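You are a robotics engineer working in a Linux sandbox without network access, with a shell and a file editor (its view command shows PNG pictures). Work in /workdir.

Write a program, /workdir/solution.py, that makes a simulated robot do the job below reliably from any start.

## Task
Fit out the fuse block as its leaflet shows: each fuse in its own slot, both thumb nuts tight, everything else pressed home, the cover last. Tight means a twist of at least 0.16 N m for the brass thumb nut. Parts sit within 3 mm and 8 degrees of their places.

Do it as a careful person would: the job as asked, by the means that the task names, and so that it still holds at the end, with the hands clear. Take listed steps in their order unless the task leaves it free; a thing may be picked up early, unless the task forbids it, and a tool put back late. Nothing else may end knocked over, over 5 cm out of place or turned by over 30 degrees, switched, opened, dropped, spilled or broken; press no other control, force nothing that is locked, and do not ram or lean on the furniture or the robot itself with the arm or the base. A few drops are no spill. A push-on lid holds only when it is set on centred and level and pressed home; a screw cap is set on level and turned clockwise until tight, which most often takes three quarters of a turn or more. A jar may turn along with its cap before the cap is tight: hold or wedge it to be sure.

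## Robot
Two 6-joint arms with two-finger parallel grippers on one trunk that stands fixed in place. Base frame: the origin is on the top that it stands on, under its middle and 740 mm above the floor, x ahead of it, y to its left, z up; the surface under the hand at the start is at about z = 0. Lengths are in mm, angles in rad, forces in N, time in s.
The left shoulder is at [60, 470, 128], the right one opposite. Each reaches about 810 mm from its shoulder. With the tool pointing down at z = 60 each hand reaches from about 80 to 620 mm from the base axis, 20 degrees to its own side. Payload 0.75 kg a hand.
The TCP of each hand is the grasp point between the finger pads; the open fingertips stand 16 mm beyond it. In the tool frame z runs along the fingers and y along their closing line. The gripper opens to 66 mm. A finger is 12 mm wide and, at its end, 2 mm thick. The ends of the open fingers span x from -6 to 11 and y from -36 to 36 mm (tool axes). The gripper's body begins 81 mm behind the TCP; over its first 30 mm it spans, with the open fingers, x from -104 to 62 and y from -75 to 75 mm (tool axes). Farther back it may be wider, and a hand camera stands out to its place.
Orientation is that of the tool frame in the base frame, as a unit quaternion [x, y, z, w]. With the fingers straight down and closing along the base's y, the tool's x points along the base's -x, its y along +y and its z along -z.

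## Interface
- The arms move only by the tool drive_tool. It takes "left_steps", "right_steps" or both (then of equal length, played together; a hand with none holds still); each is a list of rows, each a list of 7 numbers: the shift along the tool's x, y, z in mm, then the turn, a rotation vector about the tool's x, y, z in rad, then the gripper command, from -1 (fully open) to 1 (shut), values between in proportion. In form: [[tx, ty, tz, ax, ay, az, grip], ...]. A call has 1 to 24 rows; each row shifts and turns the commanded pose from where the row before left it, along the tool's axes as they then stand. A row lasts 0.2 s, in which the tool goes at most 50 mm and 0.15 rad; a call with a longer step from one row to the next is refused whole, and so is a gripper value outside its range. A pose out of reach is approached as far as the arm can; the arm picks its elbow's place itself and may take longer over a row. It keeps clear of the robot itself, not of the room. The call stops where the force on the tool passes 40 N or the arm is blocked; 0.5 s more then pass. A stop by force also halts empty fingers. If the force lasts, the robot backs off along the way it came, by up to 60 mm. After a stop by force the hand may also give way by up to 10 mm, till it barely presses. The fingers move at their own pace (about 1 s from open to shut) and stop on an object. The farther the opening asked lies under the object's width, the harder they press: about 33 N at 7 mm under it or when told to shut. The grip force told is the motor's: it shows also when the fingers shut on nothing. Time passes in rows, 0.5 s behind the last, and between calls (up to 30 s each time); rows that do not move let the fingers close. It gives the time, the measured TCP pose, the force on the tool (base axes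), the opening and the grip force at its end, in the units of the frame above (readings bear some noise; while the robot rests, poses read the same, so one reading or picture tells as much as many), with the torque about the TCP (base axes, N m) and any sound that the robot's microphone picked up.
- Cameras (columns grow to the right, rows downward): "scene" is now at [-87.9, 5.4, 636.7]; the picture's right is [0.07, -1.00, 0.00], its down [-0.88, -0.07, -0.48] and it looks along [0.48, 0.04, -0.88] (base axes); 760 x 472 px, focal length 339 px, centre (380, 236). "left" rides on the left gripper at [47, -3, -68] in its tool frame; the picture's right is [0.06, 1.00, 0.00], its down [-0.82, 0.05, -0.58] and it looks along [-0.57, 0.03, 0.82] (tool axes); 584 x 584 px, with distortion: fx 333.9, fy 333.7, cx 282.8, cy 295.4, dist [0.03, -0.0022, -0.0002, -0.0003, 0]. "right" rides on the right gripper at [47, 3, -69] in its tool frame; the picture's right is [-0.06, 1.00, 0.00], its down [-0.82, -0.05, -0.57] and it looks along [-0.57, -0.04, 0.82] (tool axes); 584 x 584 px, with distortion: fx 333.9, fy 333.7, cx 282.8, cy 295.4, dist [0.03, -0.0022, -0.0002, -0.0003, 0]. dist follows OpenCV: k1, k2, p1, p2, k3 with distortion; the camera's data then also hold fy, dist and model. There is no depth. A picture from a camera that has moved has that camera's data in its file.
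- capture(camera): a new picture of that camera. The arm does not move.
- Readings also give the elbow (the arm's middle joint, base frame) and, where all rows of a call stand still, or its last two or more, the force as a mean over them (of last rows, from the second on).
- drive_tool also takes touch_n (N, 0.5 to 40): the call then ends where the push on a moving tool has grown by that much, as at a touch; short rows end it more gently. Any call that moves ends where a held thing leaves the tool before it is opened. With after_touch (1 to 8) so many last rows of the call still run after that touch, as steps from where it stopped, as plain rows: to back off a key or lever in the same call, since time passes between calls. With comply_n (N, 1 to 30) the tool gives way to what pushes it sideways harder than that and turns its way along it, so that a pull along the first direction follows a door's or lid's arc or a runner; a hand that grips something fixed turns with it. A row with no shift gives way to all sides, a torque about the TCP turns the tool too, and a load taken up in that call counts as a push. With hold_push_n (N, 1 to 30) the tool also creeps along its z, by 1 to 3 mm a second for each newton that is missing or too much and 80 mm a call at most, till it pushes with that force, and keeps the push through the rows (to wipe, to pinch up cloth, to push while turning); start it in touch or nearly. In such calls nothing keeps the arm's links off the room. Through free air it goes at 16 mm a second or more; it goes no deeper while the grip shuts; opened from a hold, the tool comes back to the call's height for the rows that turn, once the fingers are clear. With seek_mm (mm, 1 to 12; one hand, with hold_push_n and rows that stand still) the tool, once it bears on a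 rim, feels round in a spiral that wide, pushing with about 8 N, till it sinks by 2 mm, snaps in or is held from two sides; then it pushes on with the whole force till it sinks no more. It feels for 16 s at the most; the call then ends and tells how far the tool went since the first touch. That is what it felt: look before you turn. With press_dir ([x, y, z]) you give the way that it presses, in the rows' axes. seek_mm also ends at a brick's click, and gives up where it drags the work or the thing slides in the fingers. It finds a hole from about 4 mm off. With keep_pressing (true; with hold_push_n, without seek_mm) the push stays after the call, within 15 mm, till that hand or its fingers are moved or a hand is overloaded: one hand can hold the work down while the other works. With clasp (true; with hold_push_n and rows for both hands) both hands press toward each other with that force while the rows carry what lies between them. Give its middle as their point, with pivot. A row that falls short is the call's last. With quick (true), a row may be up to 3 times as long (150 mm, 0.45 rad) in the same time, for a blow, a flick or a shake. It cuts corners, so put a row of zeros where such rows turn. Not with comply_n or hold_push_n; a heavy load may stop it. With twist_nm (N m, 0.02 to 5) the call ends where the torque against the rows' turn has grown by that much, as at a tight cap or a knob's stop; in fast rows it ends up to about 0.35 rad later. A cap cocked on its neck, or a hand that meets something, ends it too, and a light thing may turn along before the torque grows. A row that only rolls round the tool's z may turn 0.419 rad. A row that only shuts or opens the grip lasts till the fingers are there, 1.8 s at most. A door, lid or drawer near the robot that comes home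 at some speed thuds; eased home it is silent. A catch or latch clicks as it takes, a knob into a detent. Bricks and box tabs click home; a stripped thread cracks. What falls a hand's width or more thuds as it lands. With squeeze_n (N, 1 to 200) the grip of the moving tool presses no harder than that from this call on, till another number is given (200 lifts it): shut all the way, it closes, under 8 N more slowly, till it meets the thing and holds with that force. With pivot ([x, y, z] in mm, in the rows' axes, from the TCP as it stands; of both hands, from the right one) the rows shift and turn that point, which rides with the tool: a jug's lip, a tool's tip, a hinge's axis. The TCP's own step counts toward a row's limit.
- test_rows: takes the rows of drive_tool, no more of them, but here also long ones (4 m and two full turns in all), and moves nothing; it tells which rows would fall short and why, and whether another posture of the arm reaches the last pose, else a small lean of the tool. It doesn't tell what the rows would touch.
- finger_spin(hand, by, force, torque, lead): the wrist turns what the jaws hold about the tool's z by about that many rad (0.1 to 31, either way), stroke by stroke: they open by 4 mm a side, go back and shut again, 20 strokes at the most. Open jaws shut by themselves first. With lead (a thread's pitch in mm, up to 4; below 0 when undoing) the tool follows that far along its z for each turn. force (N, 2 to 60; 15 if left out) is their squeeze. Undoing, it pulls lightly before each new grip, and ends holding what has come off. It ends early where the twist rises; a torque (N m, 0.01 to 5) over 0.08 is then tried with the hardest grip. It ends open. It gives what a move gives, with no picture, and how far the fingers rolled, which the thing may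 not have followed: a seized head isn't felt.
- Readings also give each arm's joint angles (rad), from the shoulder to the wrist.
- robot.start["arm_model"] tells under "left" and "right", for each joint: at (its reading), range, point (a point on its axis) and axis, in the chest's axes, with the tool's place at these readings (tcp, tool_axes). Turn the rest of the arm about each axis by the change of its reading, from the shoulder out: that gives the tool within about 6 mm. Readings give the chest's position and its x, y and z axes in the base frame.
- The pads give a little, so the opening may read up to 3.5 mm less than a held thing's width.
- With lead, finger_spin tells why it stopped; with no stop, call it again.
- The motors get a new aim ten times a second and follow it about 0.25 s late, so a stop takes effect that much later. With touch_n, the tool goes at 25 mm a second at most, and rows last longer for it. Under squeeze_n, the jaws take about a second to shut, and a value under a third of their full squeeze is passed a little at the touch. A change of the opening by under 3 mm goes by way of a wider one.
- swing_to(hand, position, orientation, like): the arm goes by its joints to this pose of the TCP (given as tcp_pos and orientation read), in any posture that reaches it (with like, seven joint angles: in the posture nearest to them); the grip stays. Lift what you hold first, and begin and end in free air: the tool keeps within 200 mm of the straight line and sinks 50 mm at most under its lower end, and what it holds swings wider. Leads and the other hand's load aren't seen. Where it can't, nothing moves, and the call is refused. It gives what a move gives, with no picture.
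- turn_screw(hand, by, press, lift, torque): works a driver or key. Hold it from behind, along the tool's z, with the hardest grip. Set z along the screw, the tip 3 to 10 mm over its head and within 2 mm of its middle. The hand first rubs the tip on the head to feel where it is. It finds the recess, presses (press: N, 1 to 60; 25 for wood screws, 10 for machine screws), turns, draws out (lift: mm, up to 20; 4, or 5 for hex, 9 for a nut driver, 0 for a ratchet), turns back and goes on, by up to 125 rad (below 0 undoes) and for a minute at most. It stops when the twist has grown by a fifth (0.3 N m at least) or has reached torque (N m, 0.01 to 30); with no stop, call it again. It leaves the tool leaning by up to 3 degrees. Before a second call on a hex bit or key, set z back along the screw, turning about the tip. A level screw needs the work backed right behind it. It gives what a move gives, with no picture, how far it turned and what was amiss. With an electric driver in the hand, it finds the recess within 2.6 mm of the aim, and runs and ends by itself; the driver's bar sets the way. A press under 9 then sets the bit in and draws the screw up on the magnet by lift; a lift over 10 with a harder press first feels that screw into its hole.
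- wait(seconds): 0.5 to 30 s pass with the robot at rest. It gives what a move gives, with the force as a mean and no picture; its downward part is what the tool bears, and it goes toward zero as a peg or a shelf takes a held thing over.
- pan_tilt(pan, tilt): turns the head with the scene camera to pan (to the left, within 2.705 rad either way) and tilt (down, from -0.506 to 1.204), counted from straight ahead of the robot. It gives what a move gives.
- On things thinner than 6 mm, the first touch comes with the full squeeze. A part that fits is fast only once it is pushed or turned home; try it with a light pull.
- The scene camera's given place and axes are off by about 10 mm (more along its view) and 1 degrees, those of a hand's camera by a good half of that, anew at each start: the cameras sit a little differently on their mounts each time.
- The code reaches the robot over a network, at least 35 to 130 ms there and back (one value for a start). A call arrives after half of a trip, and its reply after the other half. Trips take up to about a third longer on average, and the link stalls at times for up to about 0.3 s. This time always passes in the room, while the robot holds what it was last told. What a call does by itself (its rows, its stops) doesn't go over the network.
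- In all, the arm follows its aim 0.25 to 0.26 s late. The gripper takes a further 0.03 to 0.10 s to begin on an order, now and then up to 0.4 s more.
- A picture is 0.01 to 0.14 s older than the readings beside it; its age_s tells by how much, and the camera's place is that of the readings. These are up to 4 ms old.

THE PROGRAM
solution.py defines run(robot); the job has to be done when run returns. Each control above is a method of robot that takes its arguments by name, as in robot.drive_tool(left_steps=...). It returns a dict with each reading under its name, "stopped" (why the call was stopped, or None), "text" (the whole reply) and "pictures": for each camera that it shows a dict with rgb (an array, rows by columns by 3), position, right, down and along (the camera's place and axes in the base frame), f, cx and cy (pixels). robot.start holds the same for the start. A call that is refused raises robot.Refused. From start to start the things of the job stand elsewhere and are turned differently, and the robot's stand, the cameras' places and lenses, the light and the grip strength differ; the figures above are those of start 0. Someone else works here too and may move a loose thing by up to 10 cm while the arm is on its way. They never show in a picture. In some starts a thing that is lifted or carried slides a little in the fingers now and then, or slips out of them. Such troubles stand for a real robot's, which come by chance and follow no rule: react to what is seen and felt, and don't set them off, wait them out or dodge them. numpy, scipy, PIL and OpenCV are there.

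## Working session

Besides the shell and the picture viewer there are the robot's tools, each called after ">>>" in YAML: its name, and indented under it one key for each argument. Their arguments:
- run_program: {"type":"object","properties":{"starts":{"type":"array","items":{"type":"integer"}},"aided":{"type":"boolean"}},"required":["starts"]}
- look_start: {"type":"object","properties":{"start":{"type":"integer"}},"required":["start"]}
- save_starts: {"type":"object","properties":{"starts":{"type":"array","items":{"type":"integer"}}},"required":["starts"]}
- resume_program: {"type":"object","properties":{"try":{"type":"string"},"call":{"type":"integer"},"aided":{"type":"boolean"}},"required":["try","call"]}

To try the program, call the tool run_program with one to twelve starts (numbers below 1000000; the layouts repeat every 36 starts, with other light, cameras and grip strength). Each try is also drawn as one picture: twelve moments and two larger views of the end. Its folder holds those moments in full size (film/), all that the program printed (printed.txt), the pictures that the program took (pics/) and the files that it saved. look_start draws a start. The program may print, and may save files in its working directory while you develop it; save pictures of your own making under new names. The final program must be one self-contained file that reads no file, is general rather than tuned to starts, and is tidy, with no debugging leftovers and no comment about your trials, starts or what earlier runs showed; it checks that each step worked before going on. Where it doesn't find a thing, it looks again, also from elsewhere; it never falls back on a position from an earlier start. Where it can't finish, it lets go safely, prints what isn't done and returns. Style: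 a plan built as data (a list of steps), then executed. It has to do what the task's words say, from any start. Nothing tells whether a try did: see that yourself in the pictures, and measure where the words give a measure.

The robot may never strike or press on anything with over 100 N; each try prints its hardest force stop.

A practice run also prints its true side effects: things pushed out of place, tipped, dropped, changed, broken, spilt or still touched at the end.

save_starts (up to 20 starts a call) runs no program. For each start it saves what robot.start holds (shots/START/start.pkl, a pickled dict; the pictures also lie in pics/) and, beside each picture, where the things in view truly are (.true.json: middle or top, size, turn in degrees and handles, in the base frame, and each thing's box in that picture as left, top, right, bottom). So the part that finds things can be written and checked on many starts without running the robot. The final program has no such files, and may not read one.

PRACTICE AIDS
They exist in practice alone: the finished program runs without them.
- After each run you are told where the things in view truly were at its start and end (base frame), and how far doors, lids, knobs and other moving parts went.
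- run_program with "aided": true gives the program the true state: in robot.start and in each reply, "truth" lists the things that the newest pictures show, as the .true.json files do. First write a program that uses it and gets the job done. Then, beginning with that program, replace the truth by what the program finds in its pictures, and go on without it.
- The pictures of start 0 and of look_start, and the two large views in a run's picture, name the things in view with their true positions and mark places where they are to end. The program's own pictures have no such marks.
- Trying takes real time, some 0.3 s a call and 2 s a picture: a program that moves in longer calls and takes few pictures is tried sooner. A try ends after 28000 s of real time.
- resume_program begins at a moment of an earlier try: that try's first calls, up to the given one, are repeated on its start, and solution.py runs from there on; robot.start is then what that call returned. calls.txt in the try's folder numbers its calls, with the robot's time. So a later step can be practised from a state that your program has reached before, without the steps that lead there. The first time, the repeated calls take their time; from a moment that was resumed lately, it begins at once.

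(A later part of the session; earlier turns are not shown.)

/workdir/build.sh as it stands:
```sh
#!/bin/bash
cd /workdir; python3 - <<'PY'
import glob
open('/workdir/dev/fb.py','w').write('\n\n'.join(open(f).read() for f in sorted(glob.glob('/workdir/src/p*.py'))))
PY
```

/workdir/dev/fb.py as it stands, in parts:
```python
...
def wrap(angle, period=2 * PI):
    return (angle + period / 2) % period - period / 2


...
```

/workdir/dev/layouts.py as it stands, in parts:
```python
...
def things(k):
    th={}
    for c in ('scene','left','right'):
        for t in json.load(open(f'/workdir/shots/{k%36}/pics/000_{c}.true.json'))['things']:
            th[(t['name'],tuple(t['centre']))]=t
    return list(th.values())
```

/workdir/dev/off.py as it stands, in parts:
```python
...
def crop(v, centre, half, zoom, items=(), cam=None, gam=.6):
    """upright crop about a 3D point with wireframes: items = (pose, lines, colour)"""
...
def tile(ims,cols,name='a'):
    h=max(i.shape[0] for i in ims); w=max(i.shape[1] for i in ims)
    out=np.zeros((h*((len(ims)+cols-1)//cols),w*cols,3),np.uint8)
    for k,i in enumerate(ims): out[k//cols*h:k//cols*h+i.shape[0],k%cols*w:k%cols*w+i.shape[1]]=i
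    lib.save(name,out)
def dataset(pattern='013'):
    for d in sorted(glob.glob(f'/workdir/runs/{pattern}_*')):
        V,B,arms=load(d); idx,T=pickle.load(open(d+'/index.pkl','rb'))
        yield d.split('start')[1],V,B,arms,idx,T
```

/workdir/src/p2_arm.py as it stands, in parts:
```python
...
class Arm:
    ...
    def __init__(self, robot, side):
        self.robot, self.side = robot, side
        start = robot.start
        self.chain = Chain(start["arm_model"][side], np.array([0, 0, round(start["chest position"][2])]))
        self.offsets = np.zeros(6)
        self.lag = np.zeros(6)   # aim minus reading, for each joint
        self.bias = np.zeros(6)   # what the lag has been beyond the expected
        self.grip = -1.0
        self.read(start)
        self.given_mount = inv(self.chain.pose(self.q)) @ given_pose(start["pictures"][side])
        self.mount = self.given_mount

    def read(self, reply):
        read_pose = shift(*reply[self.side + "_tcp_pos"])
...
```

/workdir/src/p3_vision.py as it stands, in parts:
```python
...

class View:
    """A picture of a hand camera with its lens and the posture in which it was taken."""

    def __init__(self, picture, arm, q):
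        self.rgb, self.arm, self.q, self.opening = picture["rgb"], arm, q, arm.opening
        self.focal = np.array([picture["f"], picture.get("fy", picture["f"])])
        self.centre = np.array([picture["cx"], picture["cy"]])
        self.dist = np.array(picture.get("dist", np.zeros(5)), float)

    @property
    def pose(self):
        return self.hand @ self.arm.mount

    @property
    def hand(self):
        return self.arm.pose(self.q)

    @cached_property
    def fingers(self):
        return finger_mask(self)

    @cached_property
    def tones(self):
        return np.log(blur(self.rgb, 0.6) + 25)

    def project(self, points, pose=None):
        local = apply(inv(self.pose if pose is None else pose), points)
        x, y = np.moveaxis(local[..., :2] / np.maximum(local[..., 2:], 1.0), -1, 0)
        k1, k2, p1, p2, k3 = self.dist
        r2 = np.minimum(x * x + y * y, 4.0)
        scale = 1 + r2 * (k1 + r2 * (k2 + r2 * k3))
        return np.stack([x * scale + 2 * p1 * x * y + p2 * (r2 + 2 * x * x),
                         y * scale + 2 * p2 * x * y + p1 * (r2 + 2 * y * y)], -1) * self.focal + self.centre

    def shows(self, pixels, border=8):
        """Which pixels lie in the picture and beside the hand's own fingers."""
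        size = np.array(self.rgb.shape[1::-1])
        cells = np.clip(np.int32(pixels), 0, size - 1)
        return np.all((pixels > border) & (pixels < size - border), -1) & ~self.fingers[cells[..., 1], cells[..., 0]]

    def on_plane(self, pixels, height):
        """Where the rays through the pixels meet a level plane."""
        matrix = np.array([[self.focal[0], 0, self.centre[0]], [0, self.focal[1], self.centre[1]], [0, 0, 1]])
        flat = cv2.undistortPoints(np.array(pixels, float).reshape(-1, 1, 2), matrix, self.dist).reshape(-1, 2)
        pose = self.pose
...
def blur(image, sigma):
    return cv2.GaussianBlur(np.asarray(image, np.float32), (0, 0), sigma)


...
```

```bash
cd /workdir; cat src/p4_shapes.py src/p5_room.py dev/ex.py dev/off.py dev/lib.py
```

```text
# ---------------------------------------------------------------- shapes and their fit to pictures

class Solid:
    """A convex solid between two level outlines, with sample points along its edges."""

    def __init__(self, outline, low, high, taper=1.0, paint=None, at=np.eye(4)):
        count = len(outline)
        foot = apply(at, np.c_[outline, np.full(count, low)])
        top = apply(at, np.c_[np.array(outline) * taper, np.full(count, high)])
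        self.corners, self.paint = np.vstack([foot, top]), paint
        sides = np.cross(np.roll(foot, -1, 0) - foot, top - foot)
        sides /= norm(sides)[:, None]
        up = at[:3, 2]
        self.normals = np.vstack([sides, up, -up])
        self.levels = np.max(self.corners @ self.normals.T, 0)
        samples = []
        for i in range(count):
            after = (i + 1) % count
            for start, end, face, soft in ((foot[i], foot[after], -up, 0), (top[i], top[after], up, 0),
                                           (foot[i], top[i], sides[i - 1], count > 4)):
                length = norm(end - start)
                pieces = int(round(length / max(1.5, length / 24)))
                for share in (np.arange(pieces) + 0.5) / max(pieces, 1):
                    samples.append([*(start + share * (end - start)), *(end - start) / length, *sides[i], *face, soft])
        self.points, self.tangents, self.face_a, self.face_b, soft = np.split(np.array(samples), [3, 6, 9, 12], 1)
        self.soft = soft[:, 0] > 0

    def hides(self, points, eye):
        """Which points lie behind or inside the solid, as seen from the eye."""
        height = points @ self.normals.T - self.levels + 0.05
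        rate = (eye - points) @ self.normals.T
        cross = -height / np.where(np.abs(rate) < 1e-9, 1e-9, rate)
        return np.max(np.where(rate < 0, cross, 0), 1) < np.min(np.where(rate >= 0, cross, 1), 1)


def box(length, width, low, high, **options):
    return Solid(np.array([[1, 1], [-1, 1], [-1, -1], [1, -1]]) * [length / 2, width / 2], low, high, **options)


def drum(radius, low, high, **options):
    angles = np.linspace(0, 2 * PI, max(12, int(3 * radius)), endpoint=False)
    return Solid(radius * np.c_[np.cos(angles), np.sin(angles)], low, high, **options)


def visible_edges(view, solids, pose, screens=()):
    """For each solid, the points of its edges that the view shows, their pixels and the outward normals there."""
    eye = apply(inv(pose), view.pose[:3, 3])
    for solid in solids:
        front_a, front_b = (np.sum((eye - solid.points) * face, 1) > 0 for face in (solid.face_a, solid.face_b))
        rim = front_a ^ front_b
        keep = rim | (front_a & ~solid.soft)
        for other in solids:
            if other is not solid:
                keep &= ~other.hides(solid.points, eye)
        points = apply(pose, solid.points)
        for screen in screens:
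            keep &= ~screen.hides(points, view.pose[:3, 3])
        pixels = view.project(points)
        keep &= view.shows(pixels)
        along = view.project(apply(pose, solid.points + 0.1 * solid.tangents)) - pixels
        across = along[:, ::-1] * [1, -1] / np.maximum(norm(along), 1e-9)[:, None]
        across *= np.sign(np.sum((pixels - view.project(apply(pose, solid.corners.mean(0)))) * across, 1))[:, None]
        if keep.any():
            yield solid, solid.points[keep], pixels[keep], across[keep], rim[keep], np.minimum(norm(along[keep]) * 10, 2)


def edge_profiles(view, solids, pose, reach, screens):
    """How much the picture looks like each edge point along its normal, and how a step of the pose moves it there."""
    steps = np.arange(-4 * reach - 4, 4 * reach + 5) / 4
    profiles, slopes, weights = [], [], []
    for solid, points, pixels, across, rim, weight in visible_edges(view, solids, pose, screens):
        line = pixels[:, None] + across[:, None] * steps[None, :, None]
        tones = sample(view.tones, line)
        contrast = norm(tones[:, 8:] - tones[:, :-8])
        profile = contrast / (maximum_filter1d(contrast, 17, axis=1) + 0.12)
        if solid.paint:
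            paint = sample(view.paint(solid.paint), line)
            fall = paint[:, :-8] - paint[:, 8:]
            profile = np.where(rim[:, None], 0.5 * profile + 0.9 * fall, 0.6 * profile * paint[:, 4:-4])
        profiles.append(profile)
        weights.append(weight)
        slopes.append(jacobian(lambda step: np.sum(view.project(apply(moved(pose, step), points)) * across, 1),
                               np.zeros(6), 1e-3)[1])
    return profiles, slopes, weights


def moved(pose, step):
    """The pose shifted and turned along its own axes."""
    return pose @ shift(*step[:3]) @ turn(*step[3:])


def fit(solids, views, pose, spread, screens=(), rounds=4):
    """Moves a shape, by about the spread along and about its own axes, to where its edges match the views best.

    Gives the pose and the match, which is near 1 for clear edges and near 0.3 or less for none.
    """
    random = np.random.default_rng(0)
    spread = np.array(spread, float)
    total, width, match = np.zeros(6), spread, 0.0
    for _ in range(rounds):
        scale = max(view.focal[0] / norm(view.pose[:3, 3] - pose[:3, 3]) for view in views)
        size = max(norm(solid.corners).max() for solid in solids)
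        reach = int(np.clip(2.5 * scale * (width[:3].max() + size * width[3:].max()), 3, 40))
        parts = [edge_profiles(view, solids, pose, reach, screens) for view in views]
        if not any(part[0] for part in parts):
            return pose, 0.0
        profiles, slopes, weights = (np.concatenate(sum((part[k] for part in parts), [])) for k in range(3))
        profiles = np.pad(profiles, ((0, 0), (1, 2)))
        rows = np.arange(len(profiles))[:, None]
        best, span = np.zeros(6), width
        for _ in range(6):
            steps = best + np.vstack([np.zeros(6), random.normal(size=(150, 6))]) * span
            places = np.clip(4 * (slopes @ steps.T + reach) + 1, 0, profiles.shape[1] - 2)
            cells = np.int32(places)
            values = profiles[rows, cells] * (cells + 1 - places) + profiles[rows, cells + 1] * (places - cells)
            matches = weights @ values / (weights.sum() + 10)
            order = np.argsort(0.004 * np.sum(((total + steps) / np.maximum(spread, 1e-9)) ** 2, 1) - matches)
            best, match = steps[order[0]], matches[order[0]]
            span = 0.3 * span + 0.6 * steps[order[:12]].std(0)
        pose, total, width = moved(pose, best), total + best, 0.4 * width
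    return pose, match
# ---------------------------------------------------------------- keeping clear

def lattice(low, high, pitch):
    """Points on the surface of a box."""
    axes = [np.linspace(a, b, int(np.ceil((b - a) / pitch)) + 1) for a, b in zip(low, high)]
    points = np.array(list(product(*axes)))
    return points[np.any((points == low) | (points == high), 1)]


def finger_points():
    """Points on the finger that lies toward the tool's +y, when the jaws are shut."""
    depths = np.r_[0:20:4, 20:101:10]
    return np.array([[x, y, 17 - depth] for depth in depths
                     for x in np.linspace(max(-2 - 0.24 * depth, -22), min(8.3 + 0.28 * depth, 26), 3)
                     for y in (0, min(2 + 0.28 * depth + 0.002 * depth ** 2, 28))])


FINGER = finger_points()
PALM = np.vstack([lattice([-25, -75, -115], [25, 75, -81], 17), lattice([34, -15, -95], [62, 15, -58], 15),
                  lattice([-104, -26, -160], [-25, 26, -111], 18), lattice([-40, -45, -215], [40, 45, -115], 25)])
STUD_XS, STUD_Y, STUD_TOP, WASHER_TOP = (28.1, -28.1), -73.0, 28.5, 2.3
PLATE_TOP = 8.0


def hand_points(opening):
    finger = FINGER + [0, opening / 2, 0]
    return np.vstack([finger, finger * [1, -1, 1], PALM])


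def fixtures(block):
    """The robot's own base parts and the block, as solids in the base frame."""
    def post(x, y, radius, height):
        return Solid(radius * np.array([[np.cos(a), np.sin(a)] for a in np.arange(8) * PI / 4 + PI / 8]) / 0.92,
                     0, height, at=shift(x, y))

    solids = [post(0, 0, 48, 50), post(0, 0, 32, 130), post(-15, 0, 30, 400)]
    for y in (-470, 470):
        solids += [post(60, y, 100, 20), post(60, y, 78, 150)]
    if block is not None:
        solids += [box(108, 190, -30, 0, at=block), box(118, 198, -30, -26, at=block),
                   box(142, 258, -BLOCK_TOP, PLATE_TOP - BLOCK_TOP, at=block), box(28, 240, -30, -23, at=block)]
        solids += [box(6, 6, 0, STUD_TOP, at=block @ shift(x, STUD_Y)) for x in STUD_XS]
    return solids


def clearance(points, solids):
    """About how far the points stay from the solids; below zero where they enter one."""
    return min([np.min(np.max(points @ solid.normals.T - solid.levels, 1)) for solid in solids], default=np.inf)


def upright(point, yaw=0.0, lean=0.0, toward=None):
    """A tool pose with the camera looking along the yaw, and the wrist leant toward a bearing (or along the yaw)."""
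    toward = yaw if toward is None else toward
    return shift(*point) @ turn(z=toward) @ turn(y=lean) @ turn(z=yaw - toward) @ DOWN


def raised(arm, q, height):
    """The posture lifted to at least that height, and drawn in where it would be out of reach."""
    pose = arm.pose(q)
    inward = (arm.chain.shoulder - pose[:3, 3]) * [1, 1, 0]
    for pull in range(0, 200, 15):
        lifted = arm.solve(shift(*inward / norm(inward) * pull) @ shift(z=max(0, height - pose[2, 3])) @ pose, q)
        if lifted is not None:
            return lifted
    return q


def route(arm, goal, points, solids):
    """Postures that lead the hand's points to the goal clear of the solids and the table."""
    def room(q):
        placed = apply(arm.pose(q), points)
        return min(clearance(placed, solids), placed[:, 2].min())

    def path_room(path):
        worst = np.inf
        for start, end in zip([arm.q, *path], path):
            for share in np.linspace(0, 1, int(np.abs(end - start).max() / 0.04) + 2)[1:]:
                q = start + share * (end - start)
                off_ends = min(norm(arm.pose(q)[:3, 3] - place) * 0.3 + near for place, near in ends)
                worst = min(worst, room(q) - min(30, off_ends - 2))
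        return worst

    ends = [(arm.pose(q)[:3, 3], room(q)) for q in (arm.q, goal)]
    best = (-np.inf, None)
    for height in (0, 110, 160, 210, 270):
        path = [raised(arm, arm.q, height), raised(arm, goal, height), goal] if height else [goal]
        spare = path_room(path)
        if spare >= 0:
            return path
        best = max(best, (spare, path), key=lambda option: option[0])
    return best[1]
import sys, time, pickle
import lib
from fb import *
_f=open('out.txt','w')
def P(*a): print(*a,file=_f,flush=True)
def O(p, yaw=0, pitch=0, roll=0):
    return shift(*p) @ turn(z=yaw*DEG) @ turn(y=pitch*DEG) @ turn(x=roll*DEG) @ DOWN
def jump(arm, pose, rest=1):
    q = arm.solve(pose)
    assert q is not None, pose
    s = arm.drive([q+arm.expected_lag(q,0)], rest)
    if s: P('stop', s)
def watch_pose(arm, target, az, el, dist):
    d=np.array([np.cos(az*DEG)*np.cos(el*DEG),np.sin(az*DEG)*np.cos(el*DEG),-np.sin(el*DEG)])
    return shift(*(np.array(target)-d*(dist-83))) @ O([0,0,0],az,el-55)
def park(a): jump(a, O([330, 420*(1 if a.side=='left' else -1), 280]))
def setup(robot):
    rb = lib.Log(robot)
    L, R = Arm(rb, 'left'), Arm(rb, 'right')
    cal = Calibration([L, R])
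    R.swing(R.solve(O([330, -420, 280]))); L.swing(L.solve(O([300, 100, 240])))
    b = np.array([245, 0, 0.])
    for a, s in ((L, 1), (R, -1)):
        vs = []
        for d, yaw, pitch, roll in (((30, 0, 190), 0, 10, 0), ((10, 10, 150), -80, 0, 0), ((0, -10, 140), 80, 10, 0), ((0, 30, 130), 0, 15, -20), ((0, 30, 130), -90, -30, 0)):
            T=O(b+np.array(d)*[1, s, 1], yaw*s, pitch, roll*s)
            if a.solve(T) is None: P('unreachable'); continue
            jump(a, T, 2)
            v = a.look(); vs.append(v)
            if not cal.add_block(v, True): P('no block')
            else: b = np.r_[cal.block[:2, 3], 0]
        cal.add_fingers(vs); cal.update()
        park(a)
    P('block', cal.values[:3])
    pickle.dump(dict(values=cal.values,block=cal.block,arms={a.side:(a.offsets,a.mount,a.given_mount) for a in (L,R)}),open('cal.pkl','wb'))
    return rb, L, R, cal
def truth(robot, name):
    return [t for t in robot.start['truth'] if t['name']==name]
def snap(a, name):
    v=a.look(); cv2.imwrite(name+'.png', v.rgb[::-1,::-1,::-1]); P('pic',name,a.robot.n); return v
def tail(a):
    t=a.reply['text'].split('\n')
    return [l for l in t if not l.startswith(('left_','right_','clock','chest','head'))]
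def state(a, tag, ref=np.eye(4)):
    P(tag, round(a.reply['clock'],1), 'p',gap(ref,a.pose())[:3], 'r',gap(ref,a.pose())[3:]/DEG, 'F',a.force,'op',a.opening, a.reply[a.side+'_finger_force'], tail(a))
def best_yaw(a, p, yaw, period, pref=None):
    opts=[(yaw+k*period) for k in range(-8,9)]
    opts=[(y,a.solve(O(p,y))) for y in opts if -180<y<=180]
    return min([o for o in opts if o[1] is not None], key=lambda o: abs(o[1][5]))[0]
def grab(a, T, opening, squeeze=200):
    a.set_opening(opening)
    jump(a, shift(z=110)@T); jump(a, shift(z=45)@T)
    a.settle(shift(z=25)@T, 1.0); state(a,'over',T)
    a.ease(a.solve(T,a.q)); a.settle(T,1.0,3); state(a,'down',T)
    a.set_opening(0, squeeze_n=squeeze); a.drive([],2); state(a,'shut',T)
    return a.pose()
SURVEY=(((130,440,250),-90,25),((410,380,280),-90,30),((380,380,280),20,25),((400,140,280),45,30),((200,60,280),0,30))
def go(a,q,solids,rest=1): a.follow(route(a,q,hand_points(a.opening),solids),rest)
def viewpoints(arm, point, solids):
    d=(point-arm.chain.shoulder)[:2]; out=np.arctan2(d[1],d[0]); u=np.r_[d/norm(d),0]
    opts=[]; pts=hand_points(66)
    for spin,lean,back,z in product((0,-50,50,-100,100),(0,20,-15),(0,45,90),(90,135)):
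        T=upright(point*[1,1,0]-back*u+[0,0,z],out+spin*DEG,lean*DEG,out)
        q=arm.solve(T)
        if q is None or q[2]>2.6: continue
        ray=point-(T@arm.mount)[:3,3]; loc=apply(inv(T@arm.mount),point); x,y=loc[:2]/loc[2]
        if abs(x)>0.25+max(0,-y-0.25) or abs(y)>0.6: continue
        cost=norm(ray)+150*(1+ray[2]/norm(ray))+0.1*abs(spin)+0.3*abs(lean)
        opts.append((cost,spin,q,T))
    opts.sort(key=lambda o:o[0])
    for c,s,q,T in opts:
        if clearance(apply(T,pts),solids)>20: yield s,q
import lib, pickle, glob
from fb import *
class _R: pass
def last(k=-1): return sorted(glob.glob('/workdir/runs/*'))[k]
def load(d):
    log=lib.read_log(d)
    r=_R(); r.start=log[0][3]
    arms={h:Arm(r,h) for h in ('left','right')}
    c=pickle.load(open(d+'/cal.pkl','rb'))
    for h,a in arms.items(): a.offsets,a.mount,a.given_mount=c['arms'][h]
    V={}
    for n,cam,p,rr in lib.load_pics(d):
        if n==0 or cam=='scene': continue
        for a in arms.values(): a.read(rr)
        a=arms[cam]; V[n]=View(p,a,a.q); V[n].truth=rr.get('truth'); V[n].tools={h:b.pose() for h,b in arms.items()}
    return V,c['block'],arms
def wbox(x,y,z0,z1,cx=0,cy=0):
    c=np.array([[cx+a*x/2,cy+b*y/2,z] for z in (z0,z1) for a,b in ((1,1),(1,-1),(-1,-1),(-1,1))])
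    return [c[[0,1,2,3,0]],c[[4,5,6,7,4]]]+[c[[i,i+4]] for i in range(4)]
def ring(r,z,cx=0,cy=0):
    t=np.linspace(0,2*PI,40); return [np.c_[cx+r*np.cos(t),cy+r*np.sin(t),z+0*t]]
def print_lines():
    return sum([wbox(l,w,0,0,x,y)[:1] for x,y,l,w,_ in block_print()],[])
def crop(v, centre, half, zoom, items=(), cam=None, gam=.6):
    """upright crop about a 3D point with wireframes: items = (pose, lines, colour)"""
    c=v.project(np.array(centre,float),cam); n=int(2*half*zoom)
    M=np.array([[-zoom,0,n/2+zoom*c[0]],[0,-zoom,n/2+zoom*c[1]]])
    im=cv2.warpAffine(v.rgb,M,(n,n),flags=cv2.INTER_CUBIC); im=np.uint8((im/255.)**gam*255)
    for pose,lines,col in items:
        for l in lines:
            p=v.project(apply(pose,l),cam)@M[:,:2].T+M[:,2]
            cv2.polylines(im,[np.int32(p*8)],False,col,1,cv2.LINE_AA,3)
    return im
def grid(im, u0, v0, res, step=10):
    im=im.copy()
    for k in range(-400,400,step):
        j=int((k-u0)/res); i=int((v0-k)/res)
        if 0<=j<im.shape[1]: im[::4,j]=(255,0,0); cv2.putText(im,str(k),(j+1,10),0,.35,(255,255,0))
        if 0<=i<im.shape[0]: im[i,::4]=(255,0,0); cv2.putText(im,str(k),(0,i-1),0,.35,(255,255,0))
    return im
def plane(v, cam, o, eu, ev, u0, u1, v0, v1, res, step=10, gam=.6):
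    us=np.arange(u0,u1,res); vs=np.arange(v1,v0,-res)
    X=np.array(o)+us[None,:,None]*np.array(eu)+vs[:,None,None]*np.array(ev)
    im=cv2.remap(v.rgb,*np.moveaxis(v.project(X,cam).astype(np.float32),-1,0),cv2.INTER_CUBIC)
    return grid(np.uint8((im/255.)**gam*255),u0,v1,res,step)
RED=(255,0,0); GRN=(0,255,0)
def show(v, solids, pose, half=60, zoom=4, gam=.7, text='', centre=None, screens=()):
    c3=apply(pose,np.mean([s.corners.mean(0) for s in solids],0)) if centre is None else centre
    im=crop(v,c3,half,zoom,gam=gam); c=v.project(c3); n=im.shape[0]
    for s,pts,pix,ac,rim,w in visible_edges(v,solids,pose,screens):
        for p,r in zip(n/2+zoom*(c-pix),rim): cv2.circle(im,tuple(np.int32(p*8)),8,(0,255,0) if r else (0,255,255),-1,cv2.LINE_AA,3)
    cv2.putText(im,text,(2,12),0,.42,(255,255,0)); return im
def tile(ims,cols,name='a'):
    h=max(i.shape[0] for i in ims); w=max(i.shape[1] for i in ims)
    out=np.zeros((h*((len(ims)+cols-1)//cols),w*cols,3),np.uint8)
    for k,i in enumerate(ims): out[k//cols*h:k//cols*h+i.shape[0],k%cols*w:k%cols*w+i.shape[1]]=i
    lib.save(name,out)
def dataset(pattern='013'):
    for d in sorted(glob.glob(f'/workdir/runs/{pattern}_*')):
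        V,B,arms=load(d); idx,T=pickle.load(open(d+'/index.pkl','rb'))
        yield d.split('start')[1],V,B,arms,idx,T
import os, time, pickle
import numpy as np
from scipy.spatial.transform import Rotation as Rot
np.set_printoptions(precision=2, suppress=True, linewidth=200)

def pose(r, h):
    return np.array(r[h+'_tcp_pos'], float), Rot.from_quat(r[h+'_orientation']).as_matrix()

def rows_between(p0, R0, p1, R1, grip, step=45., turn=0.14):
    rv = Rot.from_matrix(R0.T @ R1).as_rotvec()
    n = int(max(1, np.ceil(np.linalg.norm(p1-p0)/step), np.ceil(np.linalg.norm(rv)/turn)))
    rows = []
    R = R0
    for i in range(n):
        rows.append([*(R.T @ (p1-p0)/n), *(rv/n), grip])
        R = R @ Rot.from_rotvec(rv/n).as_matrix()
    return [[float(v) for v in r] for r in rows]

DOWN = np.diag([-1., 1, -1])
def ori(yaw=0, pitch=0, roll=0):
    return Rot.from_euler('ZYX', [yaw, pitch, roll], degrees=True).as_matrix() @ DOWN

class Log:
    """Wraps the robot and keeps every call and reply."""
    def __init__(self, robot):
        self.robot = robot; self.start = robot.start; self.Refused = robot.Refused
        self.f = open('log.pkl', 'wb'); self.n = 0; self.r = robot.start
        self.dump('start', {}, robot.start)
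    def dump(self, name, kw, r):
        q = dict(r)
        q['pictures'] = {c: {k: (v if k != 'rgb' else None) for k, v in p.items()} for c, p in r.get('pictures', {}).items()}
        for c, p in r.get('pictures', {}).items():
            import cv2
            os.makedirs('raw', exist_ok=True)
            cv2.imwrite(f'raw/{self.n:04d}_{c}.png', p['rgb'][..., ::-1])
        pickle.dump((self.n, name, kw, q), self.f); self.f.flush()
    def __getattr__(self, name):
        def call(**kw):
            r = getattr(self.robot, name)(**kw)
            self.n += 1
            self.dump(name, kw, r)
            if 'left_tcp_pos' in r: self.r = r
            return r
        return call

def read_log(d):
    out = []
    with open(d+'/log.pkl', 'rb') as f:
        while True:
            try: out.append(pickle.load(f))
            except EOFError: return out

J6 = [0, 1, 3, 4, 5, 6]
def rotm(v):
    return Rot.from_rotvec(v).as_matrix()
def rvec(R):
    return Rot.from_matrix(R).as_rotvec()
class Chain:
    def __init__(self, model, chest=(0, 0, 128.)):
        self.q0 = np.array(model['at'])[J6]
        self.lim = np.array(model['range'])[J6]
        self.pt = np.array(model['point'])[J6] + chest
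        self.ax = np.array(model['axis'])[J6]; self.ax /= np.linalg.norm(self.ax, axis=1)[:, None]
        self.tcp = np.array(model['tcp']) + chest
        self.R = Rot.from_matrix(np.array(model['tool_axes']).T).as_matrix()
    def fk(self, q, jac=False):
        R = np.eye(3); t = np.zeros(3); P = []; A = []
        for j in range(6):
            P.append(R @ self.pt[j] + t); A.append(R @ self.ax[j])
            Q = rotm(self.ax[j]*(q[j]-self.q0[j]))
            t = t + R @ (self.pt[j] - Q @ self.pt[j]); R = R @ Q
        p = R @ self.tcp + t
        if jac:
            P = np.array(P); A = np.array(A)
            return p, R @ self.R, np.vstack([np.cross(A, p-P).T, A.T])
        return p, R @ self.R
    def ik(self, p, R, q):
        q = np.array(q, float)
        for _ in range(50):
            p0, R0, J = self.fk(q, True)
            e = np.r_[p-p0, rvec(R @ R0.T)*200]
            if np.abs(e).max() < 1e-3: break
            J = J*np.array([1, 1, 1, 200, 200, 200])[:, None]
            dq = np.linalg.solve(J.T @ J + 1*np.eye(6), J.T @ e)
            q += dq*min(1, 0.3/np.abs(dq).max())
        return q
def joints(r, h): return np.array(r[h+'_joint angles'])[J6]

import cv2
def load_pics(d):
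    out = []; last = None
    for n, name, kw, r in read_log(d):
        if 'left_tcp_pos' in r: last = r
        for c, p in r['pictures'].items():
            p = dict(p); p['rgb'] = cv2.imread(f'{d}/raw/{n:04d}_{c}.png')[..., ::-1].copy()
            out.append((n, c, p, last))
    return out
def cam_pose(p):
    return np.array(p['position'], float), Rot.from_matrix(np.array([p['right'], p['down'], p['along']]).T).as_matrix()
def project(pic, C, R, X):
    Y = (np.asarray(X, float)-C) @ R
    x, y = Y[..., 0]/Y[..., 2], Y[..., 1]/Y[..., 2]
    k1, k2, p1, p2, k3 = pic.get('dist', np.zeros(5))
    r2 = x*x+y*y; s = 1+r2*(k1+r2*(k2+r2*k3))
    return np.stack([pic['f']*(x*s+2*p1*x*y+p2*(r2+2*x*x))+pic['cx'], pic.get('fy', pic['f'])*(y*s+p1*(r2+2*y*y)+2*p2*x*y)+pic['cy']], -1)
def ortho(pic, C, R, z, x0, x1, y0, y1, res):
    xs = np.arange(x1, x0, -res); ys = np.arange(y1, y0, -res)
    X = np.stack(np.broadcast_arrays(xs[:, None], ys[None], z), -1)
    uv = project(pic, C, R, X).astype(np.float32)
    return cv2.remap(pic['rgb'], uv[..., 0], uv[..., 1], cv2.INTER_CUBIC)
def save(name, rgb): cv2.imwrite('/workdir/view/'+name+'.png', np.ascontiguousarray(rgb[..., ::-1]))
```

View /workdir/start0/pics/000_scene.png

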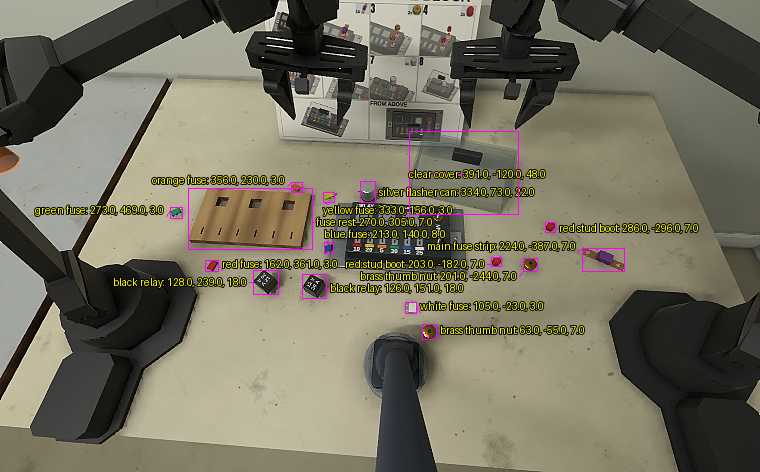

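```bash
cd /workdir; cat solution.py; cat dev/layouts.py; ls runs; ls shots | head -50; python3 -c "
import sys; sys.path.insert(0,'dev')
from layouts import things
for t in things(0): print(t)
"; ls view | head -80
```

```text
import sys; sys.path.insert(0, '/workdir/dev')
from ex import *
def run(robot):
    rb, L, R, cal = setup(robot)
    solids=fixtures(cal.block); seen={}; index=[]
    def note(r):
        for t in r.get('truth',[]): seen[(t['name'],tuple(t['centre']))]=t
    note(robot.start)
    cap=rb.capture
    for a,s in ((L,1),(R,-1)):
        for p,yaw,lean in SURVEY:
            go(a,a.solve(upright(np.array(p)*[1,s,1],yaw*s*DEG,lean*DEG)),solids,2)
            r=rb.capture(camera=a.side); note(r); index.append((rb.n,'survey',None))
        park(a)
    for t in seen.values():
        if t['name'] in('clear cover','black relay','silver flasher can'): solids.append(box(*t['size'][:2],0,t['size'][2],at=shift(*t['centre'][:2])@turn(z=t['yaw']*DEG)))
    for a,s in ((L,1),(R,-1)):
        ts=[t for t in seen.values() if t['name'] not in('leaflet','fuse rest') and (t['centre'][1]>0)==(s>0)]
        for t in sorted(ts,key=lambda t:np.arctan2(t['centre'][1]-470*s,t['centre'][0]-60)):
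            used=[]
            for spin,q in viewpoints(a,np.array(t['centre']),solids):
                if any(abs(spin-u)<60 for u in used): continue
                used.append(spin); go(a,q,solids,2); rb.capture(camera=a.side); index.append((rb.n,'close',t))
                if len(used)==2: break
            if len(used)<2: P('few views',t,used)
        go(a,a.solve(O([330,420*s,280])),solids)
    pickle.dump((index,list(seen.values())),open('index.pkl','wb'))
import json, numpy as np
def things(k):
    th={}
    for c in ('scene','left','right'):
        for t in json.load(open(f'/workdir/shots/{k%36}/pics/000_{c}.true.json'))['things']:
            th[(t['name'],tuple(t['centre']))]=t
    return list(th.values())
002_start1
004_start0
005_start0
005_start1
005_start2
006_start0
006_start1
006_start2
006_start3
007_start0
007_start3
008_start1
009_start1
010_start0
011_start0
012_start4
013_start0
013_start13
013_start14
013_start17
013_start18
013_start21
013_start24
013_start30
013_start34
013_start7
0
1
10
11
12
13
14
15
16
17
18
19
2
20
21
22
23
24
25
26
27
28
29
3
30
31
32
33
34
35
4
5
6
7
8
9
{'name': 'main fuse strip', 'centre': [224.0, -387.0, 7.0], 'size': [18.0, 76.0, 14.0], 'yaw': 156.0, 'tilt': 0, 'foot_top_z': [0.0, 14.0]}
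{'name': 'orange fuse', 'centre': [356.0, 230.0, 3.0], 'size': [6.0, 19.0, 20.0], 'yaw': 151.0, 'tilt': 90, 'foot_top_z': [0.0, 6.0]}
{'name': 'red fuse', 'centre': [162.0, 361.0, 3.0], 'size': [6.0, 19.0, 20.0], 'yaw': -107.0, 'tilt': 90, 'foot_top_z': [0.0, 6.0]}
{'name': 'blue fuse', 'centre': [213.0, 140.0, 8.0], 'size': [6.0, 19.0, 20.0], 'yaw': -90.0, 'tilt': 90, 'foot_top_z': [0.0, 16.0]}
{'name': 'yellow fuse', 'centre': [333.0, 156.0, 3.0], 'size': [6.0, 19.0, 20.0], 'yaw': 33.0, 'tilt': 90, 'foot_top_z': [0.0, 6.0]}
{'name': 'white fuse', 'centre': [105.0, -23.0, 3.0], 'size': [6.0, 19.0, 20.0], 'yaw': -91.0, 'tilt': 90, 'foot_top_z': [0.0, 6.0]}
{'name': 'green fuse', 'centre': [273.0, 469.0, 3.0], 'size': [6.0, 19.0, 20.0], 'yaw': 39.0, 'tilt': 90, 'foot_top_z': [0.0, 6.0]}
{'name': 'black relay', 'centre': [128.0, 239.0, 18.0], 'size': [28.0, 28.0, 36.0], 'yaw': 149.0, 'tilt': 0, 'foot_top_z': [0.0, 37.0]}
{'name': 'black relay', 'centre': [126.0, 151.0, 18.0], 'size': [28.0, 28.0, 36.0], 'yaw': -24.0, 'tilt': 0, 'foot_top_z': [0.0, 37.0]}
{'name': 'silver flasher can', 'centre': [334.0, 73.0, 22.0], 'size': [30.0, 30.0, 45.0], 'yaw': 156.0, 'tilt': 0, 'foot_top_z': [0.0, 45.0], 'box': [548, 89, 587, 143]}
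{'name': 'brass thumb nut', 'centre': [63.0, -55.0, 7.0], 'size': [24.0, 24.0, 13.0], 'yaw': 157.0, 'tilt': 0, 'foot_top_z': [0.0, 13.0]}
{'name': 'red stud boot', 'centre': [286.0, -296.0, 7.0], 'size': [15.0, 15.0, 15.0], 'yaw': 138.0, 'tilt': 0, 'foot_top_z': [0.0, 15.0], 'box': [49, 68, 80, 93]}
{'name': 'brass thumb nut', 'centre': [201.0, -244.0, 7.0], 'size': [24.0, 24.0, 13.0], 'yaw': -157.0, 'tilt': 0, 'foot_top_z': [0.0, 13.0]}
{'name': 'red stud boot', 'centre': [203.0, -182.0, 7.0], 'size': [15.0, 15.0, 15.0], 'yaw': -49.0, 'tilt': 0, 'foot_top_z': [0.0, 15.0]}
{'name': 'clear cover', 'centre': [391.0, -120.0, 48.0], 'size': [197.0, 117.0, 95.0], 'yaw': 78.0, 'tilt': 0, 'foot_top_z': [0.0, 95.0], 'box': [171, 112, 476, 314]}
{'name': 'fuse rest', 'centre': [270.0, 305.0, 7.0], 'size': [224.0, 124.0, 14.0], 'yaw': -90.0, 'tilt': 0, 'foot_top_z': [0.0, 14.0]}
a.png
b.png
m0.png
m1.png
m2.png
m3.png
```

```bash
cd /workdir/dev; cat > b1.py <<'E'
from off import *
ims=[]
for s,V,B,arms,idx,T in dataset():
    n=0
    for c,kind,t in idx:
        if kind=='close' and t['name']=='white fuse':
            v=V[c]; im=crop(v,t['centre'],60,2,gam=1); cv2.putText(im,s,(2,12),0,.45,(255,0,0)); ims.append(im)
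tile(ims,5)
E
python3 b1.py
```

```text
(no output)
```

View /workdir/view/a.png

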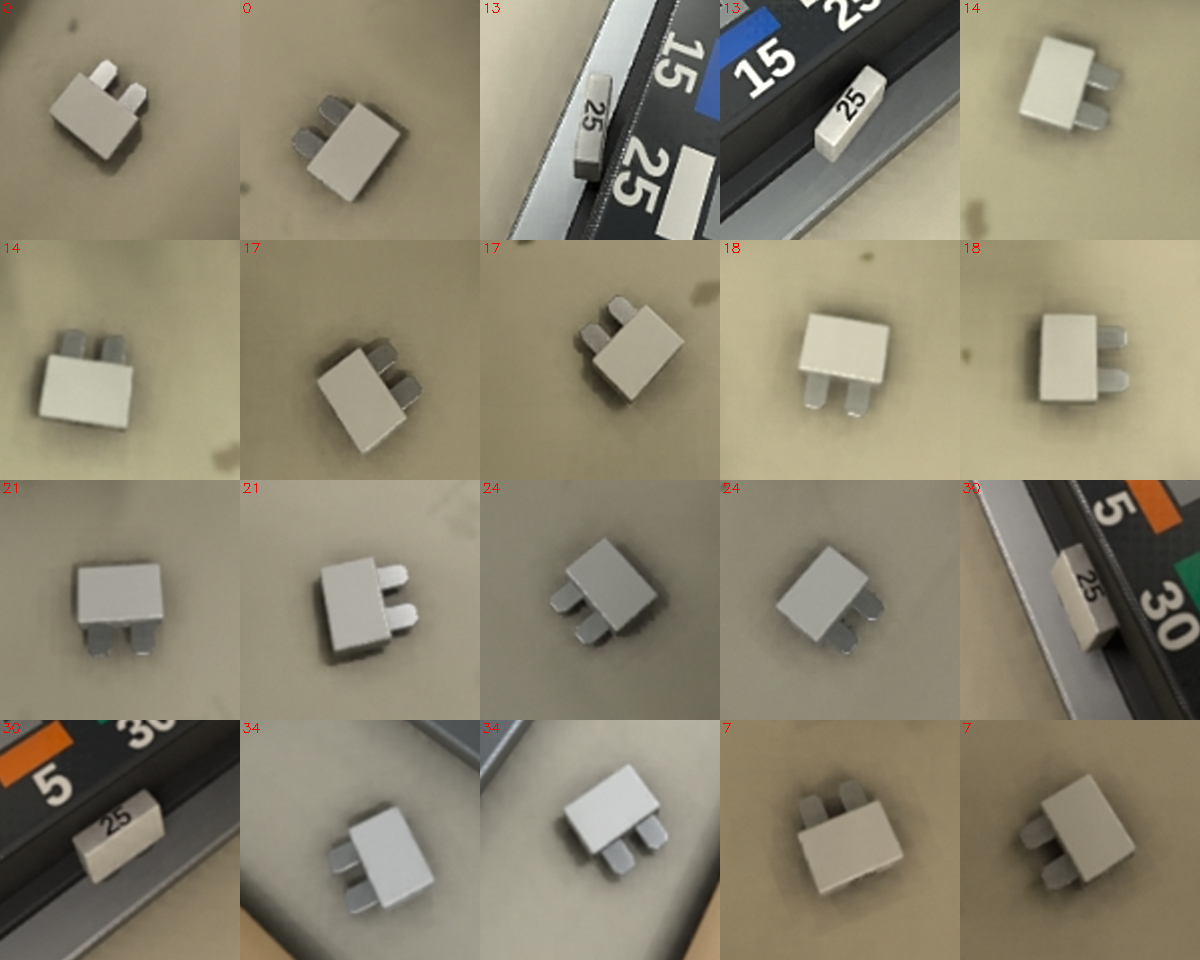

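```bash
cd /workdir/dev; cat > b2.py <<'E'
from off import *
import sys
names=sys.argv[2].split(',')
ims=[]
for s,V,B,arms,idx,T in dataset():
    if s not in sys.argv[1].split(','): continue
    for c,kind,t in idx:
        if kind=='close' and any(n in t['name'] for n in names):
            v=V[c]; h=int(sys.argv[3]); im=crop(v,t['centre'],h,100/h,gam=.8); cv2.putText(im,s+' %d'%c,(2,12),0,.45,(255,0,0)); ims.append(im)
tile(ims,6)
E
python3 b2.py 0,14,18,24,34 relay,flasher 75
```

```text
(no output)
```

View /workdir/view/a.png

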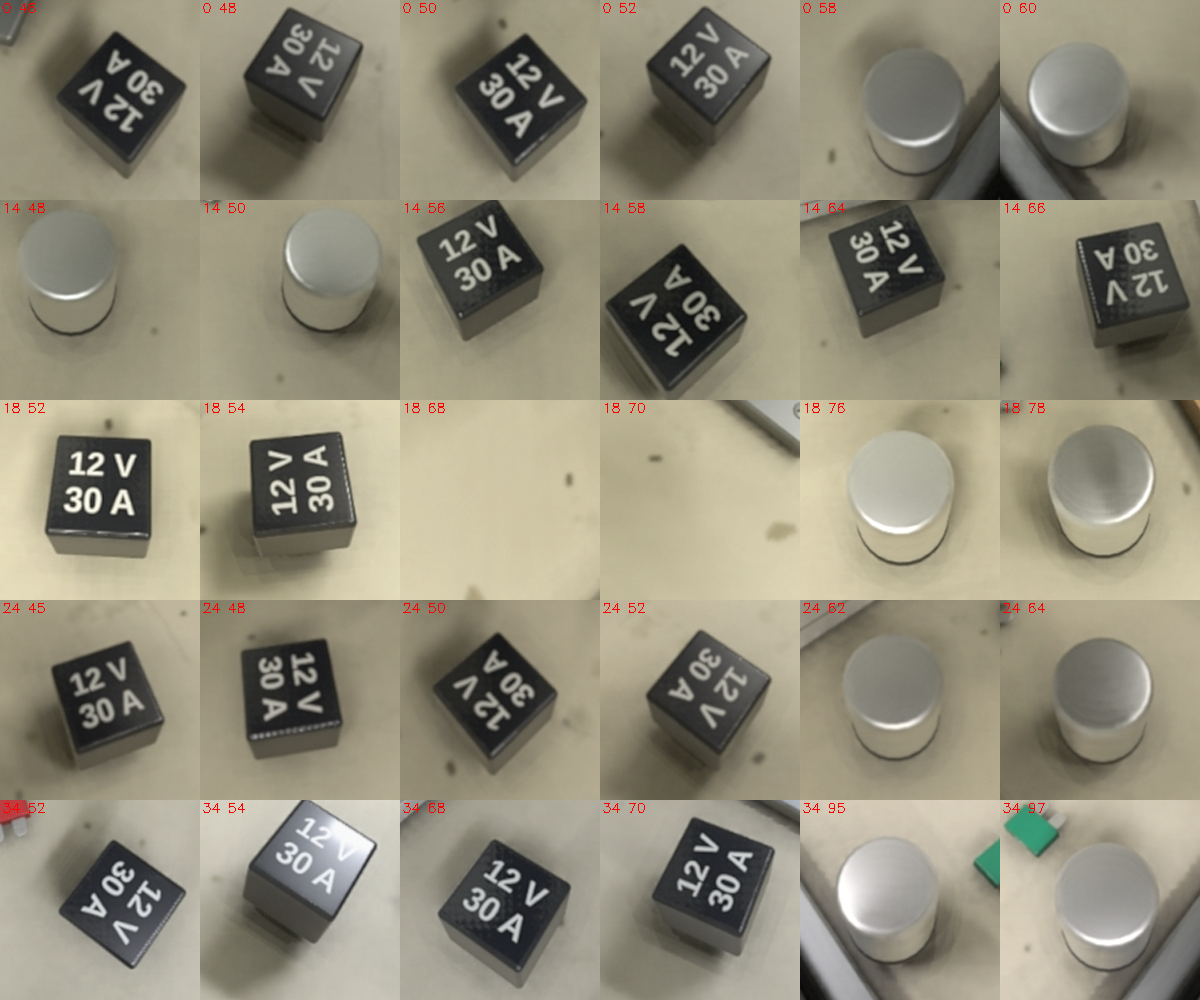

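```bash
cd /workdir; python3 - <<'E'
import re
p='src/p3_vision.py'; s=open(p).read()
s=s.replace('''class View:
    """A picture of a hand camera with its lens and the posture in which it was taken."""
''','''def ramp(values, zero, one):
    return np.clip((values - zero) / (one - zero), 0, 1)


TABLE_COLOUR = np.array([0.78, 0.74, 0.62], np.float32)
PAINTS = {   # middle and half width of the hue (degrees), then the ranges of saturation and value
    "red": (0, 11, (0.45, 1.1), (0.2, 9)),
    "orange": (24, 9, (0.66, 1.1), (0.3, 9)),
    "copper": (21, 10, (0.4, 0.75), (0.2, 9)),
    "brass": (43, 10, (0.5, 1.1), (0.1, 9)),
    "yellow": (49, 9, (0.52, 1.1), (0.3, 9)),
    "green": (155, 25, (0.28, 1.1), (0.15, 9)),
    "blue": (218, 16, (0.42, 1.1), (0.2, 9)),
    "purple": (284, 24, (0.22, 1.1), (0.15, 9)),
    "grey": (0, 360, (-1, 0.145), (0.35, 9)),
    "black": (0, 360, (-1, 0.6), (-1, 0.42)),
}


class View:
    """A picture of a hand camera with its lens and the posture in which it was taken."""
''')
s=s.replace('''        self.dist = np.array(picture.get("dist", np.zeros(5)), float)
''','''        self.dist = np.array(picture.get("dist", np.zeros(5)), float)
        self.paints = {}
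''')
s=s.replace('''    def project(self, points, pose=None):''','''    @cached_property
    def hsv(self):
        return cv2.cvtColor(blur(self.rgb, 0.7) * TABLE_COLOUR / self.arm.table_colour, cv2.COLOR_RGB2HSV)

    def table_colour(self):
        pixels = self.rgb[::4, ::4][~self.fingers[::4, ::4]]
        return np.median(pixels[pixels.sum(1) >= np.percentile(pixels.sum(1), 35)], 0).astype(np.float32)

    def paint(self, name):
        """From 0 to 1, how much each pixel has that colour."""
        if name not in self.paints:
            middle, half, (pale, strong), (dark, light) = PAINTS[name]
            hue, saturation, value = cv2.split(self.hsv)
            soft = 0.03 if name == "grey" else 0.1
            self.paints[name] = (ramp(np.abs(wrap(hue - middle, 360)), 1.25 * half, 0.75 * half)
                                 * ramp(saturation, pale - soft, pale + soft) * ramp(saturation, strong + soft, strong - soft)
                                 * ramp(value, dark - 0.08, dark + 0.08) * ramp(value, light + 0.15, light - 0.15))
        return self.paints[name]

    def project(self, points, pose=None):''')
open(p,'w').write(s)
p='src/p2_arm.py'; s=open(p).read()
s=s.replace("        self.mount = self.given_mount\n","        self.mount = self.given_mount\n        self.table_colour = None   # as this hand's camera sees it\n")
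open(p,'w').write(s)
p='dev/off.py'; s=open(p).read()
s=s.replace('''    return V,c['block'],arms
''','''    for h,a in arms.items():
        a.table_colour=c.get('table',{}).get(h)
    return V,c['block'],arms
''')
s=s.replace('''        yield d.split''','''        for a in arms.values(): a.table_colour=np.median([V[c].table_colour() for c,k,t in idx if k=='survey' and V[c].arm is a],0).astype(np.float32)
        yield d.split''')
open(p,'w').write(s)
E
./build.sh; cd dev; cat > b3.py <<'E'
from off import *
import sys
ims=[]
for s,V,B,arms,idx,T in dataset():
    if s not in sys.argv[1].split(','): continue
    print(s,[a.table_colour for a in arms.values()])
    for c,kind,t in idx:
        if kind=='survey':
            v=V[c]; ims.append(cv2.resize(v.rgb[::-1,::-1],None,fx=.62,fy=.62,interpolation=cv2.INTER_AREA))
tile(ims,4)
E
python3 b3.py 34
```

```text
34 [array([185., 183., 172.], dtype=float32), array([203., 190., 165.], dtype=float32)]
```

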